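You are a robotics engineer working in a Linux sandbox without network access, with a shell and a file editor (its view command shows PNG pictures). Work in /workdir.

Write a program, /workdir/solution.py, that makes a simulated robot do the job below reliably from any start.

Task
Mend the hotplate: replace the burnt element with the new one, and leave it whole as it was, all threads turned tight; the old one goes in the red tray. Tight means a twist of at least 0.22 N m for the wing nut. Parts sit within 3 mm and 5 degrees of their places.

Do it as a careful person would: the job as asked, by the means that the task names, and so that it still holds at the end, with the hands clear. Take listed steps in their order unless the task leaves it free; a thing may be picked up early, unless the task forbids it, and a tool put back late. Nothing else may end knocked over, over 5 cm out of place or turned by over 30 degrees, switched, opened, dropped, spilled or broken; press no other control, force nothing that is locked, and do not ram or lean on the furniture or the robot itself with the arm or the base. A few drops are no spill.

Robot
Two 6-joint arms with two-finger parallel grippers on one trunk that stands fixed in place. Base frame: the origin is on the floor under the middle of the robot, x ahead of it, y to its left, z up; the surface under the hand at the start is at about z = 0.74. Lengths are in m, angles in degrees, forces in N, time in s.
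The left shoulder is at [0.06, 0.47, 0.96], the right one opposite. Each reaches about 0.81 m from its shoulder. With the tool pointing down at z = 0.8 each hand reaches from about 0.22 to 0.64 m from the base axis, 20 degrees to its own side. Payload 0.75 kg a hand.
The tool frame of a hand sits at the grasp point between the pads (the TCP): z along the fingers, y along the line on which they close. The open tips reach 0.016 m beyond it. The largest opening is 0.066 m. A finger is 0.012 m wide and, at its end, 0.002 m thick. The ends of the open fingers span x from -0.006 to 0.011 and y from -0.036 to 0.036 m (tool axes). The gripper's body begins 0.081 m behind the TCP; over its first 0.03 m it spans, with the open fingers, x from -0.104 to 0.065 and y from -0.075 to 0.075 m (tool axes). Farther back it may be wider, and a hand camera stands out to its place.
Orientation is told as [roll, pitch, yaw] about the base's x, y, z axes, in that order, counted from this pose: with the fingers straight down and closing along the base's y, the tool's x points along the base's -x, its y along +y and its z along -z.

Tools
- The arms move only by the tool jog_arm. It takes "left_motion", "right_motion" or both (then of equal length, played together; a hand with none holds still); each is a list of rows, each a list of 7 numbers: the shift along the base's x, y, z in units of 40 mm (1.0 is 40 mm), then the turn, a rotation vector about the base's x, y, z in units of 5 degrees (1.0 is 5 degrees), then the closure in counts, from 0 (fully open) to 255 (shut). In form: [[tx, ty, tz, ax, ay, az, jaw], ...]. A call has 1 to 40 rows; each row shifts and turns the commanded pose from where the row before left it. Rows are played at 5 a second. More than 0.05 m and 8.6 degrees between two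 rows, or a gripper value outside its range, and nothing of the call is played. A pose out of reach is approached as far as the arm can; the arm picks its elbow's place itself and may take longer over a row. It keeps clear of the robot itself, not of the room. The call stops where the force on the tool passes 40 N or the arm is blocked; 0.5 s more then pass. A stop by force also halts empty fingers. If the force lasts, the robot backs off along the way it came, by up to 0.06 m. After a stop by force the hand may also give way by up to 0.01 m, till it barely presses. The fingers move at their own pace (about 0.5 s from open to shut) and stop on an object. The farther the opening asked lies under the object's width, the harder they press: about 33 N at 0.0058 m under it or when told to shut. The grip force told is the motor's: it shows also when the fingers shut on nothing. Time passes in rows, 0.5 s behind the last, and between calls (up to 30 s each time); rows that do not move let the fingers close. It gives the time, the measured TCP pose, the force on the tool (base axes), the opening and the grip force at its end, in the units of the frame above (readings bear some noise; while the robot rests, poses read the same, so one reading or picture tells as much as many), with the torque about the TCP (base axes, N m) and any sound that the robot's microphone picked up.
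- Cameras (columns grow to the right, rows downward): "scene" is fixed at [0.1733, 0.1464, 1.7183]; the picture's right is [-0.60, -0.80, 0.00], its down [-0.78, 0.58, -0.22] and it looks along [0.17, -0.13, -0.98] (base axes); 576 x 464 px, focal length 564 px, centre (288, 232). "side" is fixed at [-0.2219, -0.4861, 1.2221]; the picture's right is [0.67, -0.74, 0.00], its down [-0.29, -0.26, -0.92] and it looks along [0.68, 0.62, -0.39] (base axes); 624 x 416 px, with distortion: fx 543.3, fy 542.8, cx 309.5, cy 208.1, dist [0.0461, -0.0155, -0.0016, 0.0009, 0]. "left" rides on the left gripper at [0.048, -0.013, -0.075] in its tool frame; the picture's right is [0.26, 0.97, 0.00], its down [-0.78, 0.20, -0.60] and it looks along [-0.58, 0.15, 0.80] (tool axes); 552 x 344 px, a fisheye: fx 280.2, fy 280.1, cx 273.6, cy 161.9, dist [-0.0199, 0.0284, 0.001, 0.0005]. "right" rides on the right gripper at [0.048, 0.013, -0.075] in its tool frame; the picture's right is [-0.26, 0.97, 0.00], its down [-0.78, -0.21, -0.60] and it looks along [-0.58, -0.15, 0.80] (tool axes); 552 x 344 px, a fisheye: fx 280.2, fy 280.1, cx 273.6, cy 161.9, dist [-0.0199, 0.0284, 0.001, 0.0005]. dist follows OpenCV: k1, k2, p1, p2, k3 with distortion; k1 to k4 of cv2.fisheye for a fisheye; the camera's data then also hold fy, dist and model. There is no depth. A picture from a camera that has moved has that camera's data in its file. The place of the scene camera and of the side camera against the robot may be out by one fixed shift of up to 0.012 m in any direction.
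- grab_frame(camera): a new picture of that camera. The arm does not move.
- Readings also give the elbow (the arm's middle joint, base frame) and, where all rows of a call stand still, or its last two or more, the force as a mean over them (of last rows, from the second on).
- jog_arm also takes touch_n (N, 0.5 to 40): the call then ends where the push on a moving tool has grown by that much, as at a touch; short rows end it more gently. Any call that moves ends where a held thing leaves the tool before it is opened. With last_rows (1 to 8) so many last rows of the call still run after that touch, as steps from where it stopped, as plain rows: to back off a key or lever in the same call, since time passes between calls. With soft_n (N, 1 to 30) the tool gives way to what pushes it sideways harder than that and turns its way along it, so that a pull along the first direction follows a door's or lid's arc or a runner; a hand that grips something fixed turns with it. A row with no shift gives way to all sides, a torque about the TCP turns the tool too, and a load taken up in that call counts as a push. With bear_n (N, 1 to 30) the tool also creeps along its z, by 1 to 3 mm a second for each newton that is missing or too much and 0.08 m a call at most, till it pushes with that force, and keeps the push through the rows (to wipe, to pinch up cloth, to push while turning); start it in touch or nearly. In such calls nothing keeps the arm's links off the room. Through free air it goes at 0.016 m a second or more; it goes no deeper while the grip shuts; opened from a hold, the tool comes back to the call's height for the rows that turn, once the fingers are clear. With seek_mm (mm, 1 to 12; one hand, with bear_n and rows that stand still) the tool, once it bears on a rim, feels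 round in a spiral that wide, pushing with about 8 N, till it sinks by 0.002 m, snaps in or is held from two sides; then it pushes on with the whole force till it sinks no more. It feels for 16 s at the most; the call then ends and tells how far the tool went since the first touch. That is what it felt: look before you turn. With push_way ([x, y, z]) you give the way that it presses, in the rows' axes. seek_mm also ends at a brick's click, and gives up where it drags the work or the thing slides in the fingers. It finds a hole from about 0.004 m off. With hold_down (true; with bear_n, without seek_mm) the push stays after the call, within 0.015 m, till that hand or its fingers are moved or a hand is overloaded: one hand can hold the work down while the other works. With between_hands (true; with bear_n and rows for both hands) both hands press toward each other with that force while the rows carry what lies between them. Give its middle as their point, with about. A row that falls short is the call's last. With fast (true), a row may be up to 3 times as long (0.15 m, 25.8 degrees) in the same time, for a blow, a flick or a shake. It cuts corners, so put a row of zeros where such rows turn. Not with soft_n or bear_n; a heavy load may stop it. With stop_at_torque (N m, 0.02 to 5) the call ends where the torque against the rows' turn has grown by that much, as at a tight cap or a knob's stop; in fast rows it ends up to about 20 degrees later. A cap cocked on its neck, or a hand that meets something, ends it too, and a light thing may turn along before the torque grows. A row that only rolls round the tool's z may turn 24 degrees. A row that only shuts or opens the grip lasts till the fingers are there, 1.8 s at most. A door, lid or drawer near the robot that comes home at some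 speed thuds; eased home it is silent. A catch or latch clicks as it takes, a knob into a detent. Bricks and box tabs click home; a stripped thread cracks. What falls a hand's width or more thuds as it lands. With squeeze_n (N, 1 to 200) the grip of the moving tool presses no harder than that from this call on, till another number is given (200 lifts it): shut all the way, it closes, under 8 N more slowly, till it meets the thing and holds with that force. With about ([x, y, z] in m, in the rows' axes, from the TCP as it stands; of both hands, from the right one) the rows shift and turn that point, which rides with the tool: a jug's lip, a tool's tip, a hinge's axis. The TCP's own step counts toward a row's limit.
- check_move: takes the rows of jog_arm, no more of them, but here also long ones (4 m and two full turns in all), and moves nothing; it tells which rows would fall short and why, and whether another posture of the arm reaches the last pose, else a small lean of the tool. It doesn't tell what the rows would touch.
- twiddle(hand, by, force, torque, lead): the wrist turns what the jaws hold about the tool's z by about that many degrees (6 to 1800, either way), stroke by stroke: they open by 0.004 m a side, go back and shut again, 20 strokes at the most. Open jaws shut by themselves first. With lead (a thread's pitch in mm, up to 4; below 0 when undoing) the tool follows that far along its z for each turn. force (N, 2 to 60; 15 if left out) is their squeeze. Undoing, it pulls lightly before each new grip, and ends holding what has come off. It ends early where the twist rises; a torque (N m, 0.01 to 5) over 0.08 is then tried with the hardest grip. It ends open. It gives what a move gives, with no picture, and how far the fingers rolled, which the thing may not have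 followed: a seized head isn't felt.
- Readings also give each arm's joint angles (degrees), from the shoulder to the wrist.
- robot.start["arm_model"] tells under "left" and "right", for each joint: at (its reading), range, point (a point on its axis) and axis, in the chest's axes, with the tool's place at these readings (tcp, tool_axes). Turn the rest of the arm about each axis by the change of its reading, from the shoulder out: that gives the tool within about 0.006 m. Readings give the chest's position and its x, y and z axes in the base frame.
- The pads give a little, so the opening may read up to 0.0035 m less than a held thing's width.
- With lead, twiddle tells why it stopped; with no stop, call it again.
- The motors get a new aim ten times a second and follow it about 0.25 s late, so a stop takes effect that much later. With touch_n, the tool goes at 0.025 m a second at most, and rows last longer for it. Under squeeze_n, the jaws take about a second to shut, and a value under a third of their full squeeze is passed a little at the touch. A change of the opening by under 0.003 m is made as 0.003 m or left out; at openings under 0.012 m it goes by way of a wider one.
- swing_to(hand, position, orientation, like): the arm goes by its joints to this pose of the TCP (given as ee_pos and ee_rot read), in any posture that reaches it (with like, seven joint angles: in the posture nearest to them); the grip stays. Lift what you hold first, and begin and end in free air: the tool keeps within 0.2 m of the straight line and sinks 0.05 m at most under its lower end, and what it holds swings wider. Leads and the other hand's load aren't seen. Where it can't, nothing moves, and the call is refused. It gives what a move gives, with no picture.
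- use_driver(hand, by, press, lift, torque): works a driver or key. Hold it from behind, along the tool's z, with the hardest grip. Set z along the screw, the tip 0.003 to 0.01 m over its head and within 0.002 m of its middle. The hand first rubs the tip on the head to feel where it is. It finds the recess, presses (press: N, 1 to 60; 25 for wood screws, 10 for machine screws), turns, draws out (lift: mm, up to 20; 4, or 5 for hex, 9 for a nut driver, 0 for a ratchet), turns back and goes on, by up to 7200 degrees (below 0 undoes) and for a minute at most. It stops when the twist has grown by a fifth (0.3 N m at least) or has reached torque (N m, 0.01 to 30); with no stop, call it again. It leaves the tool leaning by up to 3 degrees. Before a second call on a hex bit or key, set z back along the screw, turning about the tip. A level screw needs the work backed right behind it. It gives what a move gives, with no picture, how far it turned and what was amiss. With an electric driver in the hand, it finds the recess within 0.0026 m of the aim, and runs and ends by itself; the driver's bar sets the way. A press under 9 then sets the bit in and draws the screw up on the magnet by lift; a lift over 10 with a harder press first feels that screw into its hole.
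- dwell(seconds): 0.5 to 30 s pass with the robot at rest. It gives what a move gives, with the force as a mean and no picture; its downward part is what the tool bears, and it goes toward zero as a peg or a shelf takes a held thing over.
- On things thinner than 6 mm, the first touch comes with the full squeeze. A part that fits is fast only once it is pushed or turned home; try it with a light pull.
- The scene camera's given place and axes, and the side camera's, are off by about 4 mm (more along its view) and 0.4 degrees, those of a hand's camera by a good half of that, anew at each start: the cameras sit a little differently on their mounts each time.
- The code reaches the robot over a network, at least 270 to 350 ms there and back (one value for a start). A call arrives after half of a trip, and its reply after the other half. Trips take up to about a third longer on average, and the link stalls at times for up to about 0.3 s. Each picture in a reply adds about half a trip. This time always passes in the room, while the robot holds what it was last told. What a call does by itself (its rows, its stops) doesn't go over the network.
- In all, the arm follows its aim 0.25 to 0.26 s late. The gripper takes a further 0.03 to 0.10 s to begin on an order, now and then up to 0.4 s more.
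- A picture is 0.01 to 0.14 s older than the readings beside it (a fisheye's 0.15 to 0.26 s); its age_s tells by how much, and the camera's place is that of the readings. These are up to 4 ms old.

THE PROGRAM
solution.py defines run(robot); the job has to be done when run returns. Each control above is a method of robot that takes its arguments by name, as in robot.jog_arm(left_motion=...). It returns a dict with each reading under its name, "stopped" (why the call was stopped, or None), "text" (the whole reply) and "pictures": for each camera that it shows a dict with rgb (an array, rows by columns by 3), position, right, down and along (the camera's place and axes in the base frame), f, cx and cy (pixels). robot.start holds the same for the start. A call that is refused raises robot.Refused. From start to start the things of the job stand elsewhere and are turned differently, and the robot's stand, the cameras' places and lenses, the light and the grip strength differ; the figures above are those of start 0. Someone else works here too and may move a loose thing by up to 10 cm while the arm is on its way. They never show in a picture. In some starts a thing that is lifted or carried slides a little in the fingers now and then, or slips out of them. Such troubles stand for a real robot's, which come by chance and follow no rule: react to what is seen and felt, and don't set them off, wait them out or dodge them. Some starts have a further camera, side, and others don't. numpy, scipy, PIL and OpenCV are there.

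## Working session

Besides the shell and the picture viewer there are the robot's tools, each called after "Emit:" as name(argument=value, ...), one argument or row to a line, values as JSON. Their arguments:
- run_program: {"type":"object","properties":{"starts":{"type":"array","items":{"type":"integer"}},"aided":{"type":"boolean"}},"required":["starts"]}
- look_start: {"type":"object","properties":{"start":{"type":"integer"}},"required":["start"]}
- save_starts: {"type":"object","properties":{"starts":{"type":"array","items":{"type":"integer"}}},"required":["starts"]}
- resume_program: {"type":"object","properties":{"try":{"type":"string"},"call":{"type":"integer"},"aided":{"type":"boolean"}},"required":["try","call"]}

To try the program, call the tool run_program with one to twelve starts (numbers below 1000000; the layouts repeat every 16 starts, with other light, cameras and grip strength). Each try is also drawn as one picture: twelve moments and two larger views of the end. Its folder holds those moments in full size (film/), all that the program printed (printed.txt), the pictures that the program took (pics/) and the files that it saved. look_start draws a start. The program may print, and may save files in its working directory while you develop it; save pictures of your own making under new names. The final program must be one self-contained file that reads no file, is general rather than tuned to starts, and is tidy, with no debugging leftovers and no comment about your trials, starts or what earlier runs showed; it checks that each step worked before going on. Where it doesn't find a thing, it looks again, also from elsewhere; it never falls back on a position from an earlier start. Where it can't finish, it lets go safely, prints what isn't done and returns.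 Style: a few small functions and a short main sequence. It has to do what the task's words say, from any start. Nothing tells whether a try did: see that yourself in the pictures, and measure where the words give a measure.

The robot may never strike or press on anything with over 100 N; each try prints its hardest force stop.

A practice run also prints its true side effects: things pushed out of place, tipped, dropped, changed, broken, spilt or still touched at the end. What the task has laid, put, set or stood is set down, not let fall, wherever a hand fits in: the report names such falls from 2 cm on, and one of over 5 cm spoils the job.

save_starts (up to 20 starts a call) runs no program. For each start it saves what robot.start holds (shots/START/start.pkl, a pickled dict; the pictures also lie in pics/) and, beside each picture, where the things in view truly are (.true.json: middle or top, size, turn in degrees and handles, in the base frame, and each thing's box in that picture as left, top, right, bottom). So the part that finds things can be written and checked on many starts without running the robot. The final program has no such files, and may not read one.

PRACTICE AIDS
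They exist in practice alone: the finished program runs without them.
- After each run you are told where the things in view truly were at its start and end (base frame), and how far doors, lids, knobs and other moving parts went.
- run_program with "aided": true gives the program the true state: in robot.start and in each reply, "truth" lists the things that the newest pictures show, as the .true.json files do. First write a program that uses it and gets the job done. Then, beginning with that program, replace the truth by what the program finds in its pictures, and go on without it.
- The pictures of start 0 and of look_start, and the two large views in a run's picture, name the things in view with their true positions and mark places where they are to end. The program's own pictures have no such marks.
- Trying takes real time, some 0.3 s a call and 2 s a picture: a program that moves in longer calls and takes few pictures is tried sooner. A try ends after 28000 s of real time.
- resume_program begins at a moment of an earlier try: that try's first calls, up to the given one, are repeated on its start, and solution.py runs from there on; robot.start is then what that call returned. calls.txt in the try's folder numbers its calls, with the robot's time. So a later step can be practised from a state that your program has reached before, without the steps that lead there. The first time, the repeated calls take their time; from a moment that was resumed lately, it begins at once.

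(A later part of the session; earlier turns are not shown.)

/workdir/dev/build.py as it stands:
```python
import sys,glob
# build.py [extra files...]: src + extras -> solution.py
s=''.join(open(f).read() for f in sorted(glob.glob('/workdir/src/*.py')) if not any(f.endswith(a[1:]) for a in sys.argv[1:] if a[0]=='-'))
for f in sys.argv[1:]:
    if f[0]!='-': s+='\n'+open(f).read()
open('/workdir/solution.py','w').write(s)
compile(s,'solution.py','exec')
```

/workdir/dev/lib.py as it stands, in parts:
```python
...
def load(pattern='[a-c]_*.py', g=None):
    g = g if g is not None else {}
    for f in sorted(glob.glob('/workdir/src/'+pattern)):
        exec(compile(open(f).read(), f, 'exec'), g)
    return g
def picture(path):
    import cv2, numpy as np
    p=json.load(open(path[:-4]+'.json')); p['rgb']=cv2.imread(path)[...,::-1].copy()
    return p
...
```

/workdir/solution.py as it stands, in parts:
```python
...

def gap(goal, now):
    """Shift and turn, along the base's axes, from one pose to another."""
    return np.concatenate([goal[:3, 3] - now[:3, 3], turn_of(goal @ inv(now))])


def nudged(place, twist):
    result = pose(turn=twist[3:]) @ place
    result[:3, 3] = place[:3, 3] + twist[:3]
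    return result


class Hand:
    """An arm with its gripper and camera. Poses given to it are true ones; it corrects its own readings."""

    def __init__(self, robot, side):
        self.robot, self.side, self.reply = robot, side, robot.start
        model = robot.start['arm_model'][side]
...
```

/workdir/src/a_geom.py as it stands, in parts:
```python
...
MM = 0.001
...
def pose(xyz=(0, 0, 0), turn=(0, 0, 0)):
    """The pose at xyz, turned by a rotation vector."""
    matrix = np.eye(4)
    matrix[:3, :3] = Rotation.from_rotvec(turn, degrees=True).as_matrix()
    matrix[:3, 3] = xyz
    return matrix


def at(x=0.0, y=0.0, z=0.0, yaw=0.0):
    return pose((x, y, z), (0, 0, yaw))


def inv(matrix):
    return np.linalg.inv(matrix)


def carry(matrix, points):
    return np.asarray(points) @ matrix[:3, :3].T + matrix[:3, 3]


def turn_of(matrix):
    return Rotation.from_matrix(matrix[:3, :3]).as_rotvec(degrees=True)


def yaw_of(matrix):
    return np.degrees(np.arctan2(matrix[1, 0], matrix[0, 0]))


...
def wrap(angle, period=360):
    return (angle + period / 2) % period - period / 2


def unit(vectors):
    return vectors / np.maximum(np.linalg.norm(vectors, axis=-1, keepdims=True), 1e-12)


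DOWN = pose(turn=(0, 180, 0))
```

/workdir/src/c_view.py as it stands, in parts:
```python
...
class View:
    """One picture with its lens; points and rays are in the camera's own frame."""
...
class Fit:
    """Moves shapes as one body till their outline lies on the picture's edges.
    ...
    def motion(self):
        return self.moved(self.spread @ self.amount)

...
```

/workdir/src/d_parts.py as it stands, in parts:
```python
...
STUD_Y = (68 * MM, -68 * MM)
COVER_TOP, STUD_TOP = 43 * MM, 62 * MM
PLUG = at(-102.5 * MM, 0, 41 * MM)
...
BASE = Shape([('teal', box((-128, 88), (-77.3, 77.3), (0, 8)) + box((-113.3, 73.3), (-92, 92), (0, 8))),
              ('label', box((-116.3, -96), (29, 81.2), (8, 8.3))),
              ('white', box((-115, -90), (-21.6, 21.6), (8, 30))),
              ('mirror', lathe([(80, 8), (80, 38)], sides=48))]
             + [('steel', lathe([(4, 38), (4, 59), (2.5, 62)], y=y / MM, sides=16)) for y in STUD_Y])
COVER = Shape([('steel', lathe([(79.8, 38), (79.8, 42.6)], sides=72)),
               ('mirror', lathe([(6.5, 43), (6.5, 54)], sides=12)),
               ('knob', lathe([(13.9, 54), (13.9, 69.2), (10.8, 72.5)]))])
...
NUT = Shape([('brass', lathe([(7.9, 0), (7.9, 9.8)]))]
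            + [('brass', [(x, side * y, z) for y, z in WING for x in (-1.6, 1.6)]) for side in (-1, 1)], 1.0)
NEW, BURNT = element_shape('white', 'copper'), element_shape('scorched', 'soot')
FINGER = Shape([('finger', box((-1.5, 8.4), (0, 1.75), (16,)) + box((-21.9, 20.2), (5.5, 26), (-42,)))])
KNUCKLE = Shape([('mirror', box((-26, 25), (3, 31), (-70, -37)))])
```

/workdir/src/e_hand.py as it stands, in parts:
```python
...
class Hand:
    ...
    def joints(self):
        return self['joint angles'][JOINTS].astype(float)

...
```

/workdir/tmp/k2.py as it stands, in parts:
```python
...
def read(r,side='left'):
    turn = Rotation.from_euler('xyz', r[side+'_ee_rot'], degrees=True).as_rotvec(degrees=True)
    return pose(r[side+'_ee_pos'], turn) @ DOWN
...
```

```bash
cd /workdir
python3 - <<'E'
import json,numpy as np
for s in range(16):
    T={}
    for t in json.load(open(f'/workdir/shots/{s}/pics/000_scene.true.json'))['things']: T[t['name']]=t
    c=np.array(T['plate cover']['centre'][:2]); n=T.get('new element')
    L=np.array([.06,.47]); R=np.array([.06,-.47]); d=lambda p:(round(np.linalg.norm(p-L),3),round(np.linalg.norm(p-R),3))
    a=np.radians(n['yaw']+90); p=np.array(n['centre'][:2])-.0715*np.array([np.cos(a),np.sin(a)])
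    print(s,c,'nut',d(c+[0,-.068]),'plug',d(c+[-.1025,0]),'new',((np.array(n['centre'][:2])-c)*1000).round(),n['yaw']+90,n['tilt'],n['foot_top_z'],d(p),'tray near',d(c+[-.02,-.3]))
E
```

```text
0 [0.39 0.18] nut (np.float64(0.487), np.float64(0.669)) plug (np.float64(0.369), np.float64(0.689)) new [ -17. -217.] 10.0 0 [0.756, 0.792] (np.float64(0.573), np.float64(0.486)) tray near (np.float64(0.666), np.float64(0.468))
1 [0.39 0.13] nut (np.float64(0.525), np.float64(0.626)) plug (np.float64(0.409), np.float64(0.642)) new [  -1. -220.] 0.0 0 [0.756, 0.792] (np.float64(0.616), np.float64(0.459)) tray near (np.float64(0.711), np.float64(0.431))
2 [0.39 0.23] nut (np.float64(0.451), np.float64(0.713)) plug (np.float64(0.331), np.float64(0.736)) new [ -35. -213.] 16.0 0 [0.756, 0.792] (np.float64(0.524), np.float64(0.519)) tray near (np.float64(0.623), np.float64(0.506))
3 [0.39 0.18] nut (np.float64(0.487), np.float64(0.669)) plug (np.float64(0.369), np.float64(0.689)) new [  -1. -220.] 0.0 0 [0.756, 0.792] (np.float64(0.571), np.float64(0.501)) tray near (np.float64(0.666), np.float64(0.468))
4 [0.39 0.13] nut (np.float64(0.525), np.float64(0.626)) plug (np.float64(0.409), np.float64(0.642)) new [  -1. -220.] 0.0 0 [0.756, 0.792] (np.float64(0.616), np.float64(0.459)) tray near (np.float64(0.711), np.float64(0.431))
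5 [0.44 0.13] nut (np.float64(0.558), np.float64(0.654)) plug (np.float64(0.439), np.float64(0.661)) new [-107. -191.] 83.0 5 [0.74, 0.789] (np.float64(0.657), np.float64(0.429)) tray near (np.float64(0.734), np.float64(0.469))
6 [0.44 0.13] nut (np.float64(0.558), np.float64(0.654)) plug (np.float64(0.439), np.float64(0.661)) new [  31. -180.] 194.0 16 [0.738, 0.803] (np.float64(0.695), np.float64(0.65)) tray near (np.float64(0.734), np.float64(0.469))
7 [0.39 0.13] nut (np.float64(0.525), np.float64(0.626)) plug (np.float64(0.409), np.float64(0.642)) new [  -3. -183.] 12.0 15 [0.738, 0.803] (np.float64(0.596), np.float64(0.477)) tray near (np.float64(0.711), np.float64(0.431))
8 [0.49 0.18] nut (np.float64(0.56), np.float64(0.724)) plug (np.float64(0.437), np.float64(0.728)) new [   6. -169.] 4.0 15 [0.738, 0.803] (np.float64(0.59), np.float64(0.6)) tray near (np.float64(0.718), np.float64(0.539))
9 [0.44 0.08] nut (np.float64(0.595), np.float64(0.614)) plug (np.float64(0.479), np.float64(0.616)) new [  -1. -220.] 0.0 0 [0.756, 0.792] (np.float64(0.683), np.float64(0.451)) tray near (np.float64(0.778), np.float64(0.438))
10 [0.44 0.08] nut (np.float64(0.595), np.float64(0.614)) plug (np.float64(0.479), np.float64(0.616)) new [ -87. -172.] 13.0 13 [0.738, 0.801] (np.float64(0.62), np.float64(0.425)) tray near (np.float64(0.778), np.float64(0.438))
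11 [0.39 0.03] nut (np.float64(0.606), np.float64(0.544)) plug (np.float64(0.495), np.float64(0.549)) new [  -1. -220.] 0.0 0 [0.756, 0.792] (np.float64(0.708), np.float64(0.38)) tray near (np.float64(0.802), np.float64(0.369))
12 [0.49 0.18] nut (np.float64(0.56), np.float64(0.724)) plug (np.float64(0.437), np.float64(0.728)) new [   8. -192.] 265.0 3 [0.751, 0.798] (np.float64(0.605), np.float64(0.691)) tray near (np.float64(0.718), np.float64(0.539))
13 [0.39 0.08] nut (np.float64(0.565), np.float64(0.584)) plug (np.float64(0.452), np.float64(0.595)) new [  -1. -220.] 0.0 0 [0.756, 0.792] (np.float64(0.662), np.float64(0.419)) tray near (np.float64(0.756), np.float64(0.398))
14 [0.44 0.23] nut (np.float64(0.489), np.float64(0.737)) plug (np.float64(0.367), np.float64(0.753)) new [  -1. -220.] 0.0 0 [0.756, 0.792] (np.float64(0.553), np.float64(0.57)) tray near (np.float64(0.649), np.float64(0.538))
15 [0.44 0.13] nut (np.float64(0.558), np.float64(0.654)) plug (np.float64(0.439), np.float64(0.661)) new [ -98. -227.] -4.0 2 [0.752, 0.792] (np.float64(0.6), np.float64(0.433)) tray near (np.float64(0.734), np.float64(0.469))
```

```bash
cd /workdir && python3 - <<'E'
import pickle,numpy as np
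s=pickle.load(open('shots/0/start.pkl','rb'))
for side in ('left','right'):
    m=s['arm_model'][side]
    print(side); 
    for k,v in m.items(): print(' ',k,v)
print(s['text'][-1500:] if 'text' in s else '')
print({k:v for k,v in s['pictures']['left'].items() if k!='rgb'})
E
cat runs/005_start0/pics/$(ls runs/005_start0/pics | grep left.json | tail -1); cat dev/models.py | head -40
```

```text
left
  at [22.03, 13.89, 0.01, 81.18, -0.06, 85.61, 21.85]
  range [[-175.0, 175.0], [-104.0, 70.0], [0.0, 0.0], [2.0, 178.0], [-175.0, 175.0], [-105.0, 126.0], [-175.0, 175.0]]
  point [[0.06, 0.47, -0.0481], [0.06, 0.47, 0.0], [0.06, 0.47, 0.0], [0.1804, 0.4213, 0.2769], [0.365, 0.3466, 0.2593], [0.4574, 0.3092, 0.2504], [0.4563, 0.3098, 0.1457]]
  axis [[0.0, 0.0, -1.0], [0.3751, 0.927, 0.0], [0.0, 0.0, 0.0], [0.3751, 0.927, 0.0], [-0.9234, 0.3736, 0.0883], [0.3751, 0.927, 0.0011], [0.0105, -0.0054, 0.9999]]
  slides [False, False, False, False, False, False, False]
  tcp [0.4554, 0.3103, 0.0507]
  tool_axes [[-1.0, 0.0023, 0.0097], [0.0024, 1.0, 0.0054], [-0.0097, 0.0054, -0.9999]]
right
  at [62.14, 28.62, 0.0, 48.58, 0.03, 103.6, 61.98]
  range [[-175.0, 175.0], [-104.0, 70.0], [0.0, 0.0], [2.0, 178.0], [-175.0, 175.0], [-105.0, 126.0], [-175.0, 175.0]]
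  point [[0.06, -0.47, -0.048], [0.06, -0.47, 0.0], [0.06, -0.47, 0.0], [0.1516, -0.2968, 0.2348], [0.2427, -0.1243, 0.2792], [0.2883, -0.0381, 0.3013], [0.2876, -0.0394, 0.1966]]
  axis [[0.0, 0.0, 1.0], [-0.8841, 0.4674, 0.0], [0.0, 0.0, 0.0], [-0.8841, 0.4674, 0.0], [0.4557, 0.8621, 0.2216], [-0.8841, 0.4673, 0.0005], [-0.0069, -0.012, -0.9999]]
  slides [False, False, False, False, False, False, False]
  tcp [0.287, -0.0405, 0.1016]
  tool_axes [[-1.0, -0.002, 0.0062], [-0.0021, 0.9999, -0.012], [-0.0061, -0.012, -0.9999]]
t: 0.0
left_ee_pos: [0.4555, 0.3104, 1.0108]
left_ee_rot: [0.3, 0.6, -0.1]
left_contact_force: [-0.2, -0.5, -0.5]
left_moment: [-0.05, 0.02, 0.0]
left_grip_width: 0.0659
left_gripper_force: 0.1
left_joint angles: [22.0, 13.9, 0.0, 81.2, -0.1, 85.6, 21.9]
left_elbow: [0.18, 0.421, 1.237]
right_ee_pos: [0.287, -0.0404, 1.0617]
right_ee_rot: [-0.7, 0.4, 0.1]
right_contact_force: [0.4, 0.6, 0.1]
right_moment: [0.04, 0.02, -0.02]
right_grip_width: 0.0659
right_gripper_force: 0.2
right_joint angles: [62.1, 28.6, 0.0, 48.6, 0.0, 103.6, 62.0]
right_elbow: [0.1521, -0.2969, 1.1951]
chest position: [0.0, 0.0002, 0.9601]
chest axes: [[1.0, 0.0, 0.0], [0.0, 1.0, 0.0], [0.0, 0.0, 1.0]]
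{'position': array([0.4091, 0.2967, 1.0859]), 'right': array([-0.2536,  0.9673,  0.0073]), 'down': array([0.7817, 0.2005, 0.5906]), 'along': array([ 0.5699,  0.1555, -0.8069]), 'f': 280.2, 'cx': 273.6, 'cy': 161.9, 'fy': 280.1, 'dist': array([-0.0199,  0.0284,  0.001 ,  0.0005]), 'model': 'fisheye', 'age_s': 0.25}
{"position": [0.4419, 0.2677, 0.9129], "right": [0.2083, -0.9768, 0.0495], "down": [-0.7648, -0.1311, 0.6307], "along": [-0.6096, -0.1692, -0.7744], "f": 280.2, "cx": 273.6, "cy": 161.9, "fy": 280.1, "dist": [-0.0199, 0.0284, 0.001, 0.0005], "model": "fisheye", "age_s": 0.231}# parametric models for measuring
import numpy as np
def make(g):
    Shape,box,lathe,tube=g['Shape'],g['box'],g['lathe'],g['tube']
    P=dict(bx0=-128,bx1=88,by=92,bc=12,bz=6, lx0=-122,lx1=-96,ly0=22,ly1=80, sx0=-116,sx1=-87,sy=21,sz=30, br=80,
      cr=80,cz=43,kr=14,kz0=53,kz1=69,kr2=11,kz2=73,nr=5.5, px0=-113,px1=-89,py=19,pz0=30,pz1=54,
      hr=8,hz=10,wt=1.5,w1=3,w2x=15,w2z=7,w3x=19,w3z=15,w4x=17,w4z=22,w5x=12,w5z=20,w6z=10,
      stz=58,str2=2.5,
      fx0=6,fx1=-6,fx2=19,fx3=-19,ft=1.5,fy=21,fyi=0,fzt=16,
      R=47.5,tr=4,ez=34,lg=10,kx=-52,ka=25)
    def base(P):
        o=[(x+(P['bc'] if x<0 else -P['bc'])*k,s*(P['by']-P['bc']*(1-k))) for x in (P['bx0'],P['bx1']) for s in (-1,1) for k in (0,1)]
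        return [('teal',[(x,y,z) for x,y in o for z in (0,P['bz'])]),
          ('label',box((P['lx0'],P['lx1']),(P['ly0'],P['ly1']),(P['bz'],P['bz']+0.3))),
          ('white',box((P['sx0'],P['sx1']),(-P['sy'],P['sy']),(P['bz'],P['sz']))),
          ('steel',lathe([(P['br'],P['bz']),(P['br'],38)],sides=72))]+[('steel',lathe([(4,38),(4,P['stz']),(P['str2'],62)],y=y,sides=16)) for y in (-68,68)]
    def cover(P):
        return [('steel',lathe([(P['cr'],38),(P['cr'],P['cz'])],sides=72)),('steel',lathe([(P['nr'],43),(P['nr'],P['kz0'])])),
          ('knob',lathe([(P['kr'],P['kz0']),(P['kr'],P['kz1']),(P['kr2'],P['kz2'])]))]
    def nut(P):
        w=[(7,P['w1']),(P['w2x'],P['w2z']),(P['w3x'],P['w3z']),(P['w4x'],P['w4z']),(P['w5x'],P['w5z']),(7,P['w6z'])]
        return [('brass',lathe([(P['hr'],0),(P['hr'],P['hz'])]))]+[('brass',[(t,s*y,z) for y,z in w for t in (-P['wt'],P['wt'])]) for s in (-1,1)]
    def element(P,a='white',b='copper'):
        an=np.radians(np.linspace(-180+P['ka'],180-P['ka'],25))
        path=[(P['px1'],-P['lg']),(P['kx']-3,-P['lg']),(P['kx'],-P['lg']-1)]+[(P['R']*np.cos(t),P['R']*np.sin(t)) for t in an]+[(P['kx'],P['lg']+1),(P['kx']-3,P['lg']),(P['px1'],P['lg'])]
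        return [(a,box((P['px0'],P['px1']),(-P['py'],P['py']),(P['pz0'],P['pz1'])))]+[(b,c) for c in tube([(x,y,P['ez']) for x,y in path],P['tr'])]
    def finger(P):
        # +y finger, inner face at y=0
        return [('finger',[(P['fx0'],0,P['fzt']),(P['fx1'],0,P['fzt']),(P['fx0'],P['ft'],P['fzt']),(P['fx1'],P['ft'],P['fzt']),(P['fx2'],P['fyi'],-42),(P['fx3'],P['fyi'],-42),(P['fx2'],P['fy'],-42),(P['fx3'],P['fy'],-42)])]
    return P,dict(base=base,cover=cover,nut=nut,element=element,finger=finger)
```

```bash
cd /workdir && python3 - <<'E'
import re
s=open('src/a_geom.py').read()
s=s.replace("matrix[:3, :3] = Rotation.from_rotvec(turn, degrees=True).as_matrix()","matrix[:3, :3] = cv2.Rodrigues(np.radians(np.array(turn, float)))[0]")
s=s.replace('''DOWN = pose(turn=(0, 180, 0))''','''def gap(goal, now):
    """Shift and turn, along the base's axes, from one pose to another."""
    return np.concatenate([goal[:3, 3] - now[:3, 3], turn_of(goal @ inv(now))])


def nudged(place, twist):
    result = pose(turn=twist[3:]) @ place
    result[:3, 3] = place[:3, 3] + twist[:3]
    return result


def raised(place, height):
    return at(z=height) @ place


DOWN = pose(turn=(0, 180, 0))''')
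open('src/a_geom.py','w').write(s)
E
cat > src/e_hand.py <<'E'


# ---------------------------------------------------------------- one arm

JOINTS = [0, 1, 3, 4, 5, 6]
STIFFNESS = np.radians([160, 250, 500, 90, 110, 10])  # N m for each degree that a joint lags
ROW = np.array([0.04] * 3 + [5] * 3)
FULL_WIDTH = 0.066


class Trouble(Exception):
    """A step did not work out."""


class Arm:
    """The geometry of one arm."""

    def __init__(self, start, side):
        model = start['arm_model'][side]
        chest = pose(start['chest position'])
        chest[:3, :3] = np.transpose(start['chest axes'])
        self.zero, self.limits = np.array(model['at'])[JOINTS], np.array(model['range'])[JOINTS]
        self.axes = unit(np.array(model['axis'])[JOINTS] @ chest[:3, :3].T)
        self.points = carry(chest, np.array(model['point'])[JOINTS])
        self.rest = told_pose(start, side)
        self.shoulder = self.points[1]
        self.roll_sign = np.sign(self.axes[5] @ self.rest[:3, 2])

    def chain(self, joints):
        """Tool pose at these joint angles, and how it shifts and turns for each degree of each joint."""
        link, axes, points = np.eye(4), [], []
        for axis, point, angle in zip(self.axes, self.points, joints - self.zero):
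            axes.append(link[:3, :3] @ axis)
            points.append(carry(link, point))
            link = link @ pose(point, axis * angle) @ pose(-point)
        tool = link @ self.rest
        return tool, np.vstack([np.radians(np.cross(axes, tool[:3, 3] - points)).T, np.transpose(axes)])

    def wrist(self, tool):
        """Where the wrist is, seen from the shoulder."""
        return carry(tool @ inv(self.rest), self.points[4]) - self.shoulder

    def solve(self, tool):
        """Joint angles for a tool pose, with the elbow up and the wrist not flipped."""
        bearing = np.arctan2(*self.wrist(tool)[1::-1]) - np.arctan2(*self.wrist(self.rest)[1::-1])
        joints = np.array([self.zero[0] + wrap(np.degrees(bearing)) * self.axes[0, 2], 25, 85, 0, 70, 0])
        joints[5] = turn_of(inv(self.chain(joints)[0]) @ tool)[2] * self.roll_sign
        for _ in range(20):
            now, slope = self.chain(joints)
            miss = gap(tool, now)
            if np.abs(miss / ROW).max() < 2e-4:
                joints[5] = wrap(joints[5])
                return joints
            step = np.linalg.lstsq(slope, miss, rcond=None)[0]
            joints += step * min(1, 35 / np.abs(step).max())
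        raise Trouble('a pose is out of reach')

    def slope(self, tool):
        return self.chain(self.solve(tool))[1]

    def lag(self, tool, way):
        """How far each joint comes to rest behind its command when it moves this way (-1, 0 or 1)."""
        reach = np.linalg.norm((tool[:3, 3] - self.shoulder)[:2])
        return np.array([0, -3.1 * reach, -0.2, 0, 0, 0]) + way * np.array([0.08, 2.1 * reach, 0.3, 0.12, 0.2, 0.15])


def told_pose(reply, side):
    turn = Rotation.from_euler('xyz', reply[f'{side}_ee_rot'], degrees=True).as_rotvec(degrees=True)
    return pose(reply[f'{side}_ee_pos'], turn) @ DOWN


class Hand:
    """An arm with its gripper and camera. Poses given to it are true ones; it corrects its own readings."""

    def __init__(self, robot, side):
        self.robot, self.side, self.reply, self.arm = robot, side, robot.start, Arm(robot.start, side)
        self.reading = self.command = self.arm.rest
        self.offsets = np.zeros(9)
        self.doubt = np.diag([1.5, 1, 1, 4, 1.5, 1.5, 0.008, 0.008, 0.008]) ** 2
        self.bias, self.jaw = np.zeros(6), 0
        self.mount = self.told_mount = inv(View(robot.start['pictures'][side]).told) @ self.reading
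        self.load, self.hold = None, None

    def __getitem__(self, name):
        return np.array(self.reply[f'{self.side}_{name}'], float)

    def call(self, tool, **arguments):
        self.reply = getattr(self.robot, tool)(**arguments)
        self.reading = told_pose(self.reply, self.side)
        if self.load:
            self.load.place = self.now() @ self.hold
        return self.reply['stopped']

    def error_slope(self, tool):
        """How the true pose differs from the reading: by an offset in each joint, and by a shift."""
        return np.hstack([self.arm.slope(tool), np.eye(6)[:, :3]])

    def now(self):
        """The true pose of the tool."""
        return nudged(self.reading, self.error_slope(self.reading) @ self.offsets)

    def reading_for(self, goal):
        """What the pose will read when the tool is truly at goal."""
        reading = goal
        for _ in range(2):
            twist = self.error_slope(reading) @ self.offsets
            reading = nudged(goal, -twist)
        return reading

    def wake(self):
        """Gives the arm a known command."""
        level = [0, 0, yaw_of(self.reading @ DOWN)]
        self.command = pose(self.reading[:3, 3], level) @ DOWN
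        self.call('swing_to', hand=self.side, position=self.reading[:3, 3].tolist(), orientation=level,
                  like=self['joint angles'].tolist())

    def play(self, steps, rest=2, **options):
        """Plays rows, each a commanded pose or an opening of the fingers; returns why it was stopped, if it was."""
        rows, commands = [], [self.command]
        for step in [*steps, *[None] * rest]:
            if np.ndim(step) == 0 and step is not None:
                self.jaw = round(255 * (1 - min(step, FULL_WIDTH) / FULL_WIDTH))
            commands.append(step if np.ndim(step) else commands[-1])
            rows.append([*(gap(commands[-1], commands[-2]) / ROW).round(6).tolist(), self.jaw])
        for first in range(0, len(rows), 40):
            stopped = self.call('jog_arm', **{f'{self.side}_motion': rows[first:first + 40]}, **options)
            self.command = commands[min(first + 40, len(rows))]
            if stopped:
                self.command = self.reading
                return stopped
        return None

    def route(self, commands, pace):
        """Rows along straight lines through commanded poses; the wrist rolls the way that its range allows."""
        rows, roll = [], self['joint angles'][6]
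        for a, b in zip([self.command, *commands], commands):
            spin = (self.arm.solve(b)[5] - roll) * self.arm.roll_sign
            roll += spin * self.arm.roll_sign
            spin += wrap(turn_of(inv(a) @ b)[2] - spin)
            twist = gap(b @ at(yaw=-spin), a)
            count = np.ceil(max(np.linalg.norm(twist[:3]) / pace, (np.linalg.norm(twist[3:]) + abs(spin)) / 8.4, 1))
            rows += [nudged(a, twist * t) @ at(yaw=spin * t) for t in np.arange(1, count + 1) / count]
        return rows

    def aim(self, reading, way):
        """The command under which the arm, coming this way, gets to a reading."""
        return nudged(reading, self.arm.slope(reading) @ (self.arm.lag(reading, way) + self.bias))

    def go(self, *goals, pace=0.03):
        """Moves along straight lines through true poses."""
        readings = [self.reading] + [self.reading_for(goal) for goal in goals]
        ways = np.clip(np.diff([self.arm.solve(reading) for reading in readings], axis=0) / 0.3, -1, 1)
        if self.play(self.route([self.aim(*pair) for pair in zip(readings[1:], ways)], pace)):
            raise Trouble(f'the {self.side} hand ran into something')

    def settle(self, goal, within=0.5 * MM, tries=8):
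        """Brings the tool to a nearby goal. The wrist sticks and slips, so the last bit is left to the big joints."""
        for attempt in range(tries + 1):
            miss = gap(goal, self.now())
            aligned = np.linalg.norm(miss[3:]) < (0.6 if attempt < 4 else 1.0)
            if attempt == tries or aligned and np.linalg.norm(miss[:3] * (1, 1, 0.4)) < within:
                return np.linalg.norm(miss[:2])
            slope, before = self.arm.slope(self.reading), self.arm.solve(self.reading)
            turns = np.zeros(6)
            if aligned:
                turns[:3] = np.linalg.solve(slope[:3, :3], miss[:3])
                if abs(miss[2]) < within and abs(turns[1]) < 0.15:
                    turns[:3] = np.insert(np.linalg.solve(slope[:2, [0, 2]], miss[:2]), 1, 0)
            else:
                turns = np.linalg.solve(slope, miss)
            way = np.sign(turns) * (np.abs(turns) > 0.025)
            self.play(self.route([self.aim(nudged(self.reading, slope @ turns), way)], 0.02))
            short = turns - wrap(self.arm.solve(self.reading) - before)
            self.bias = np.clip(self.bias + 0.7 * np.abs(way) * np.clip(short, -0.4, 0.4), -1, 1)

    def push(self, force, rows=3, **options):
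        """Adds a force, in N along the base's axes, to what the tool presses with."""
        slope = self.arm.slope(self.reading)
        twist = slope @ (np.degrees(slope[:3].T @ force) / STIFFNESS)
        return self.play([nudged(self.command, twist * (k + 1) / rows) for k in range(rows)], **options)

    def rolls(self, angle, pace=22, rise=0.0, start=None):
        """Rows that roll the wrist alone, counterclockwise from above for a positive angle."""
        count = max(1, np.ceil(abs(angle) / pace))
        start = self.command if start is None else start
        return [raised(start, rise * t) @ at(yaw=-angle * t) for t in np.arange(1, count + 1) / count]

    def grip(self, width, **options):
        self.play([width], rest=3, **options)
        return float(self['grip_width'])

    def fingers(self, shapes=(FINGER, KNUCKLE)):
        """The fingers, in the camera's frame."""
        finger = at(y=float(self['grip_width']) / 2)
        return [(shape, self.mount @ np.diag([1, side, 1, 1]) @ finger) for shape in shapes for side in (1, -1)]

    def look(self):
        view = View(self.robot.grab_frame(camera=self.side)['pictures'][self.side])
        self.reading = view.told @ self.told_mount
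        return view

    def calibrate(self, view):
        """Finds how the camera sits on its mount from the fingers in its picture."""
        found = Fit(view, self.fingers([FINGER]), self.fingers([KNUCKLE]), self.mount,
                    [2 * MM, 2 * MM, 3 * MM, 0.2, 0.2, 0.2], (20, 12, 6, 3, 2, 2))
        if found.share > 0.85:
            self.mount = found.motion @ self.mount
        return found.share

    def to_camera(self):
        return self.mount @ inv(self.now())

    def locate(self, view, landmarks, others=(), reaches=(8, 4, 2, 2)):
        """Corrects the readings by things whose places are known."""
        camera, tool = self.to_camera(), self.now()
        root = np.linalg.cholesky(self.doubt + np.diag([0.1] * 3 + [0.2] * 3 + [0.3 * MM] * 3) ** 2)
        found = Fit(view, [(thing.shape, camera @ thing.place) for thing in landmarks],
                    self.fingers() + [(thing.shape, camera @ thing.place) for thing in others],
                    camera @ pose(tool[:3, 3]), -self.error_slope(self.reading) @ root, reaches)
        if found.share > 0.55 and found.count > 60:
            self.offsets = self.offsets + root @ found.amount
            self.doubt = root @ inv(np.eye(9) * 0.9 + found.sureness * 0.1) @ root.T
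        return found
E
cat > dev/log.py <<'E'


# ---- development only: keeps every call and reply, and checkpoints
import pickle as _pickle, os as _os
class Logged:
    def __init__(s, robot):
        s._r = robot; s.start = robot.start; s.Refused = robot.Refused; s.log = []; s.base = 0
    def __getattr__(s, name):
        f = getattr(s._r, name)
        def call(**kw):
            r = f(**kw)
            s.log.append((name, kw, {k: v for k, v in r.items() if k != 'pictures'})); s.last = r
            return r
        return call
    def save(s, extra=None):
        _pickle.dump((s.log, {k: v for k, v in s.start.items() if k != 'pictures'}, extra), open('log.pkl', 'wb'))
np.set_printoptions(precision=2, suppress=True, linewidth=250)
def f1(a): return ' '.join(f'{x:.1f}' for x in np.ravel(a))
def f2(a): return ' '.join(f'{x:.2f}' for x in np.ravel(a))
def pp(T): 
    z=T[:3,2]*np.sign(T[2,2]); return f"({f1(T[:3,3]*1000)} | lean {f1(np.degrees(z[:2]))} yaw {yaw_of(T if T[2,2]>0 else T@DOWN):.1f})"
def show(h, tag='', frame=np.eye(4)):
    r = h.reply
    print(f"[{r.get('t')} #{h.robot.base+len(h.robot.log)}] {tag} {pp(inv(frame)@h.now())} F {f1(h['contact_force'])} M {f2(h['moment'])} w {h['grip_width']*1000:.1f} q6 {h['joint angles'][6]}", r['stopped'] or '')
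def extra(r):
    keep = [l for l in r['text'].split('\n') if not l.startswith(('left_', 'right_', 'chest', 't:', 'right joints'))]
    print('   TEXT', keep)
def truth(r, *names):
    print('   TRUTH', [(t['name'], t.get('centre'), t['yaw'], t.get('tilt')) for t in r.get('truth', []) if t['name'] in names])
class _P(_pickle.Pickler):
    def persistent_id(s, o):
        if isinstance(o, Logged): return 'robot'
        if isinstance(o, Shape) or isinstance(o, type) and globals().get(o.__name__) is o:
            return next(k for k, v in globals().items() if v is o)
class _U(_pickle.Unpickler):
    def persistent_load(s, k): return s.robot if k == 'robot' else globals()[k]
def checkpoint(robot, tag, state):
    n = robot.base + len(robot.log)
    _P(open(f'ck_{tag}.pkl', 'wb')).dump((n, state)); print(f'== checkpoint {tag} at call {n}')
def restore(robot, path):
    u = _U(open(path, 'rb')); u.robot = robot
    robot.base, state = u.load(); return state
E
cat > dev/x4.py <<'E'
class Thing:
    def __init__(s,name,shape,place): s.name,s.shape,s.place=name,shape,place
def run(robot):
    robot=Logged(robot)
    try: main(robot)
    finally: robot.save()
def refit(h,view,thing,others,spread,reaches=(8,4,2,2)):
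    cam=h.to_camera()
    f=Fit(view,[(thing.shape,cam@thing.place)],h.fingers()+[(t.shape,cam@t.place) for t in others if t is not thing],cam@thing.place,spread,reaches)
    new=inv(cam)@f.motion@cam@thing.place
    print('   refit',thing.name,round(f.share,2),f.count,f2(gap(new,thing.place)*([1000]*3+[1]*3)))
    thing.place=new
    if h.load is thing: h.hold=inv(h.now())@new
def settle(h,G,H):
    n=len(h.robot.log); e=h.settle(G); show(h,f'settled {len(h.robot.log)-n} e {e*1000:.2f} bias {f2(h.bias)}',H)
def main(robot):
    T={t['name']:t for t in robot.start['truth']}
    c=T['plate cover']['centre']; H=at(c[0],c[1],.752)
    L,R=Hand(robot,'left'),Hand(robot,'right')
    for h,s in ((R,-1),(L,1)):
        print(h.calibrate(View(robot.start['pictures'][h.side]))); h.wake(); h.go(at(.28,.45*s,1.05)@DOWN)
    robot.grab_frame(camera='scene')
    base,cover,burnt=Thing('base',BASE,H),Thing('cover',COVER,H),Thing('burnt',BURNT,H)
    nuts=[Thing('nut',NUT,H@at(0,y,COVER_TOP)) for y in STUD_Y]; things=[base,cover,burnt]+nuts
    def loc(*loose,reaches=(8,4,2,2)):
        v=L.look(); a=L.now(); f=L.locate(v,[t for t in things if t not in loose and t is not L.load],[t for t in things if t in loose or t is L.load],reaches=reaches)
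        print('   loc',round(f.share,2),f.count,f2(gap(L.now(),a)*([1000]*3+[1]*3))); return v
    L.go(H@at(-.11,0,.15)@DOWN); loc(reaches=(30,24,16,10,6,3,2))
    for nut,y,park in zip(nuts,STUD_Y,((.06,.14),(0,.14))):
        G=lambda z: H@at(0,y,(inv(H)@nut.place)[2,3]+z)@DOWN
        L.grip(.052); L.go(G(.07)); show(L,'go',H); loc()
        L.go(G(.028)); show(L,'go',H); loc(); settle(L,G(.025),H)
        q=L['joint angles'][6]; back=-180 if q>10 else 0
        for k in range(14):
            r1=L.rolls(back); fwd=15-(q+back)
            r2=L.rolls(fwd,rise=fwd/360*.00125,start=r1[-1])
            L.play([.052,*r1,None,0,*r2]); show(L,f'stroke {k}',H)
            q=L['joint angles'][6]; back=-180
            nut.place=H@at(0,y,(inv(H)@nut.place)[2,3]+(fwd/360*.00125 if k<12 else 0),yaw_of(L.now()@DOWN))
            if k%4==1:
                L.grip(.052); refit(L,loc(nut),nut,things,[.5*MM,.5*MM,2*MM,1,1,8]); print('   nut',pp(inv(H)@nut.place))
                settle(L,nut.place@at(z=.025)@DOWN,H)
        L.grip(0); L.load=nut; L.hold=inv(L.now())@nut.place; show(L,'gripped',H)
        L.go(raised(L.now(),.03),pace=.004); show(L,'lifted',H); refit(L,loc(),nut,things,[1*MM,1*MM,2*MM,3,3,3])
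        goal=H@at(*park,0,0)@inv(L.hold)
        L.go(raised(goal,.08),raised(goal,.02)); show(L,'over park',H); refit(L,loc(),nut,things,[1*MM,1*MM,2*MM,3,3,3])
        goal=H@at(*park,0,0)@inv(L.hold)
        L.go(raised(goal,.003),pace=.005); show(L,'near',H); settle(L,raised(goal,.002),H)
        L.push([0,0,-6]); show(L,'pushed',H); L.grip(.052); L.load=None; show(L,'open',H)
        L.go(raised(L.now(),.03),pace=.01); refit(L,loc(nut),nut,things,[2*MM,2*MM,2*MM,2,2,5]); print('   nut',pp(inv(H)@nut.place)); truth(robot.last,'wing nut')
        L.go(raised(L.now(),.07))
    checkpoint(robot,'nuts',(L,R,things,H))
    G=H@at(z=.069)@DOWN
    L.grip(.046); L.go(raised(G,.05)); loc(); L.go(raised(G,.003)); settle(L,G,H); L.grip(0); show(L,'knob',H); loc()
    L.load=cover; L.hold=inv(L.now())@cover.place
    for z in (.012,.024,.05):
        L.go(raised(G,z),pace=.004); show(L,'lift',H); refit(L,loc(),cover,things,[1*MM,1*MM,1*MM,2,2,.01]); truth(robot.last,'plate cover')
    goal=H@at(-.06,.25,-.038)@inv(L.hold)
    L.go(raised(goal,.088),raised(goal,.02)); show(L,'over park',H); refit(L,loc(),cover,things,[1*MM,1*MM,1*MM,2,2,.01])
    goal=H@at(-.06,.25,-.038)@inv(L.hold)
    L.go(raised(goal,.003),pace=.005); show(L,'near',H); settle(L,raised(goal,.002),H)
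    L.push([0,0,-6]); show(L,'pushed',H); L.grip(.052); L.load=None; show(L,'open',H)
    L.go(raised(L.now(),.03),pace=.01); loc(cover); truth(robot.last,'plate cover')
    L.go(raised(L.now(),.07)); loc(cover)
    checkpoint(robot,'cover',(L,R,things,H))
    L.go(H@at(-.06,0,.16)@DOWN); loc(cover); L.go(H@at(-.02,0,.12,90)@DOWN); loc(cover)
    G=H@PLUG@at(z=.009)@DOWN
    L.go(raised(G,.05)); loc(cover); L.go(raised(G,.003)); settle(L,G,H); L.grip(0); show(L,'plug',H); loc(cover)
    checkpoint(robot,'plug',(L,R,things,H))
    for k in range(14):
        L.push([0,0,4]); show(L,f'pull {k}',H)
        if k%2: robot.grab_frame(camera='left'); truth(robot.last,'hotplate','burnt element')
        if (L.now()-G)[2,3]>.018: break
    robot.grab_frame(camera='left'); truth(robot.last,'hotplate','burnt element')
E
python3 dev/build.py dev/log.py dev/x4.py
```

```text
(no output)
```

Emit:
run_program(
  starts=[0],
  aided=true,
)

```text
start 0: the program ran to its end; ended at 443 s after 215 calls; force stops 0; side effects: hot burnt is still touched; picture: runs/007_start0/film.png
truly, at the start (base frame, m): new element middle [0.373, -0.037, 0.774], turned -80.0 degrees; plate cover middle [0.39, 0.18, 0.808], turned -90.0 degrees; wing nut middle [0.39, 0.248, 0.806], turned -90.0 degrees; wing nut middle [0.39, 0.112, 0.806], turned -90.0 degrees; burnt element middle [0.359, 0.18, 0.788], turned -90.0 degrees; hot tray top [0.37, -0.187, 0.756], turned -90.0 degrees; hotplate middle [0.37, 0.18, 0.783], turned -90.0 degrees; repair board middle [0.35, 0.18, 0.754], turned -90.0 degrees; red tray middle [0.37, -0.187, 0.767], turned -90.0 degrees; hotplate leaflet middle [0.648, 0.064, 0.873], turned -91.0 degrees
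truly, at the end (base frame, m): new element middle [0.374, -0.037, 0.774], turned -80.0 degrees; plate cover middle [0.327, 0.431, 0.769], turned -90.0 degrees; wing nut middle [0.449, 0.323, 0.763], turned -89.0 degrees; wing nut middle [0.389, 0.321, 0.763], turned -89.0 degrees; burnt element middle [0.36, 0.18, 0.791], turned -90.0 degrees; hot tray top [0.37, -0.187, 0.756], turned -90.0 degrees; repair board middle [0.35, 0.18, 0.754], turned -90.0 degrees; hotplate middle [0.37, 0.18, 0.783], turned -90.0 degrees; hotplate leaflet middle [0.648, 0.064, 0.873], turned -91.0 degrees; red tray middle [0.37, -0.187, 0.767], turned -90.0 degrees
.34 -0.03 0.51 0.11 0.13 0.22
== checkpoint plug at call 193
[416.2 #194] pull 0 (-103.4 -0.1 51.4 | lean 0.6 -0.7 yaw -0.0) F -2.7 1.8 0.4 M -0.21 -0.16 0.05 w 37.4 q6 52.4 
[418.0 #195] pull 1 (-103.4 -0.1 51.5 | lean 0.6 -0.8 yaw -0.0) F -3.3 3.2 -1.6 M -0.26 -0.10 0.06 w 37.4 q6 52.5 
   TRUTH [('burnt element', [0.359, 0.18, 0.788], -90.0, 0), ('hotplate', [0.37, 0.18, 0.783], -90.0, 0)]
[420.3 #197] pull 2 (-103.4 -0.3 51.7 | lean 0.6 -0.7 yaw -0.1) F 0.3 0.4 -2.7 M 0.02 0.03 -0.06 w 37.4 q6 52.4 
[422.1 #198] pull 3 (-103.5 -0.4 52.1 | lean 0.7 -0.8 yaw -0.1) F -0.3 -0.4 -3.0 M 0.25 0.25 -0.04 w 37.4 q6 52.4 
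   TRUTH [('burnt element', [0.359, 0.18, 0.789], -90.0, 0), ('hotplate', [0.37, 0.18, 0.783], -90.0, 0)]
[424.3 #200] pull 4 (-103.1 -0.6 52.8 | lean 0.7 -0.7 yaw -0.1) F -3.0 2.1 -5.3 M -0.21 -0.18 -0.01 w 37.4 q6 52.4 
[426.1 #201] pull 5 (-103.1 -0.8 53.2 | lean 0.7 -0.7 yaw -0.1) F -2.3 2.8 -6.2 M -0.21 -0.04 0.04 w 37.4 q6 52.4 
   TRUTH [('burnt element', [0.359, 0.18, 0.79], -90.0, 0), ('hotplate', [0.37, 0.18, 0.783], -90.0, 0)]
[428.4 #203] pull 6 (-103.0 -0.9 53.4 | lean 0.7 -0.7 yaw -0.1) F -2.7 2.6 -7.4 M -0.19 0.02 0.11 w 37.4 q6 52.4 
[430.2 #204] pull 7 (-103.0 -0.8 53.7 | lean 0.8 -0.8 yaw -0.1) F -0.4 0.2 -8.6 M 0.05 0.06 0.01 w 37.4 q6 52.2 
   TRUTH [('burnt element', [0.359, 0.18, 0.79], -90.0, 0), ('hotplate', [0.37, 0.18, 0.783], -90.0, 0)]
[432.5 #206] pull 8 (-103.1 -1.1 54.0 | lean 0.9 -0.6 yaw -0.0) F -1.5 0.1 -9.2 M 0.13 0.13 0.03 w 37.4 q6 52.2 
[434.3 #207] pull 9 (-103.1 -1.2 54.5 | lean 0.9 -0.6 yaw 0.0) F -0.9 3.3 -10.3 M 0.17 0.24 0.08 w 37.4 q6 52.2 
   TRUTH [('burnt element', [0.359, 0.18, 0.79], -90.0, 1), ('hotplate', [0.37, 0.18, 0.783], -90.0, 0)]
[436.6 #209] pull 10 (-102.8 -1.3 55.4 | lean 0.9 -0.7 yaw 0.0) F -4.0 5.7 -11.7 M -0.07 0.02 0.09 w 37.4 q6 52.2 
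[438.4 #210] pull 11 (-102.8 -1.2 55.8 | lean 0.9 -0.7 yaw 0.0) F -2.9 4.8 -11.9 M -0.04 0.15 0.07 w 37.4 q6 52.2 
   TRUTH [('burnt element', [0.36, 0.18, 0.79], -90.0, 2), ('hotplate', [0.37, 0.18, 0.783], -90.0, 0)]
[440.6 #212] pull 12 (-102.5 -1.3 56.8 | lean 1.0 -0.6 yaw 0.0) F 0.6 1.5 -12.6 M 0.38 0.40 0.02 w 37.4 q6 52.0 
[442.4 #213] pull 13 (-102.3 -1.4 57.9 | lean 0.8 -0.6 yaw 0.0) F -3.2 4.3 -13.1 M 0.22 0.32 0.04 w 37.4 q6 52.3 
   TRUTH [('burnt element', [0.36, 0.18, 0.791], -90.0, 2), ('hotplate', [0.37, 0.18, 0.783], -90.0, 0)]
   TRUTH [('burnt element', [0.36, 0.18, 0.791], -90.0, 3), ('hotplate', [0.37, 0.18, 0.783], -90.0, 0)]
```

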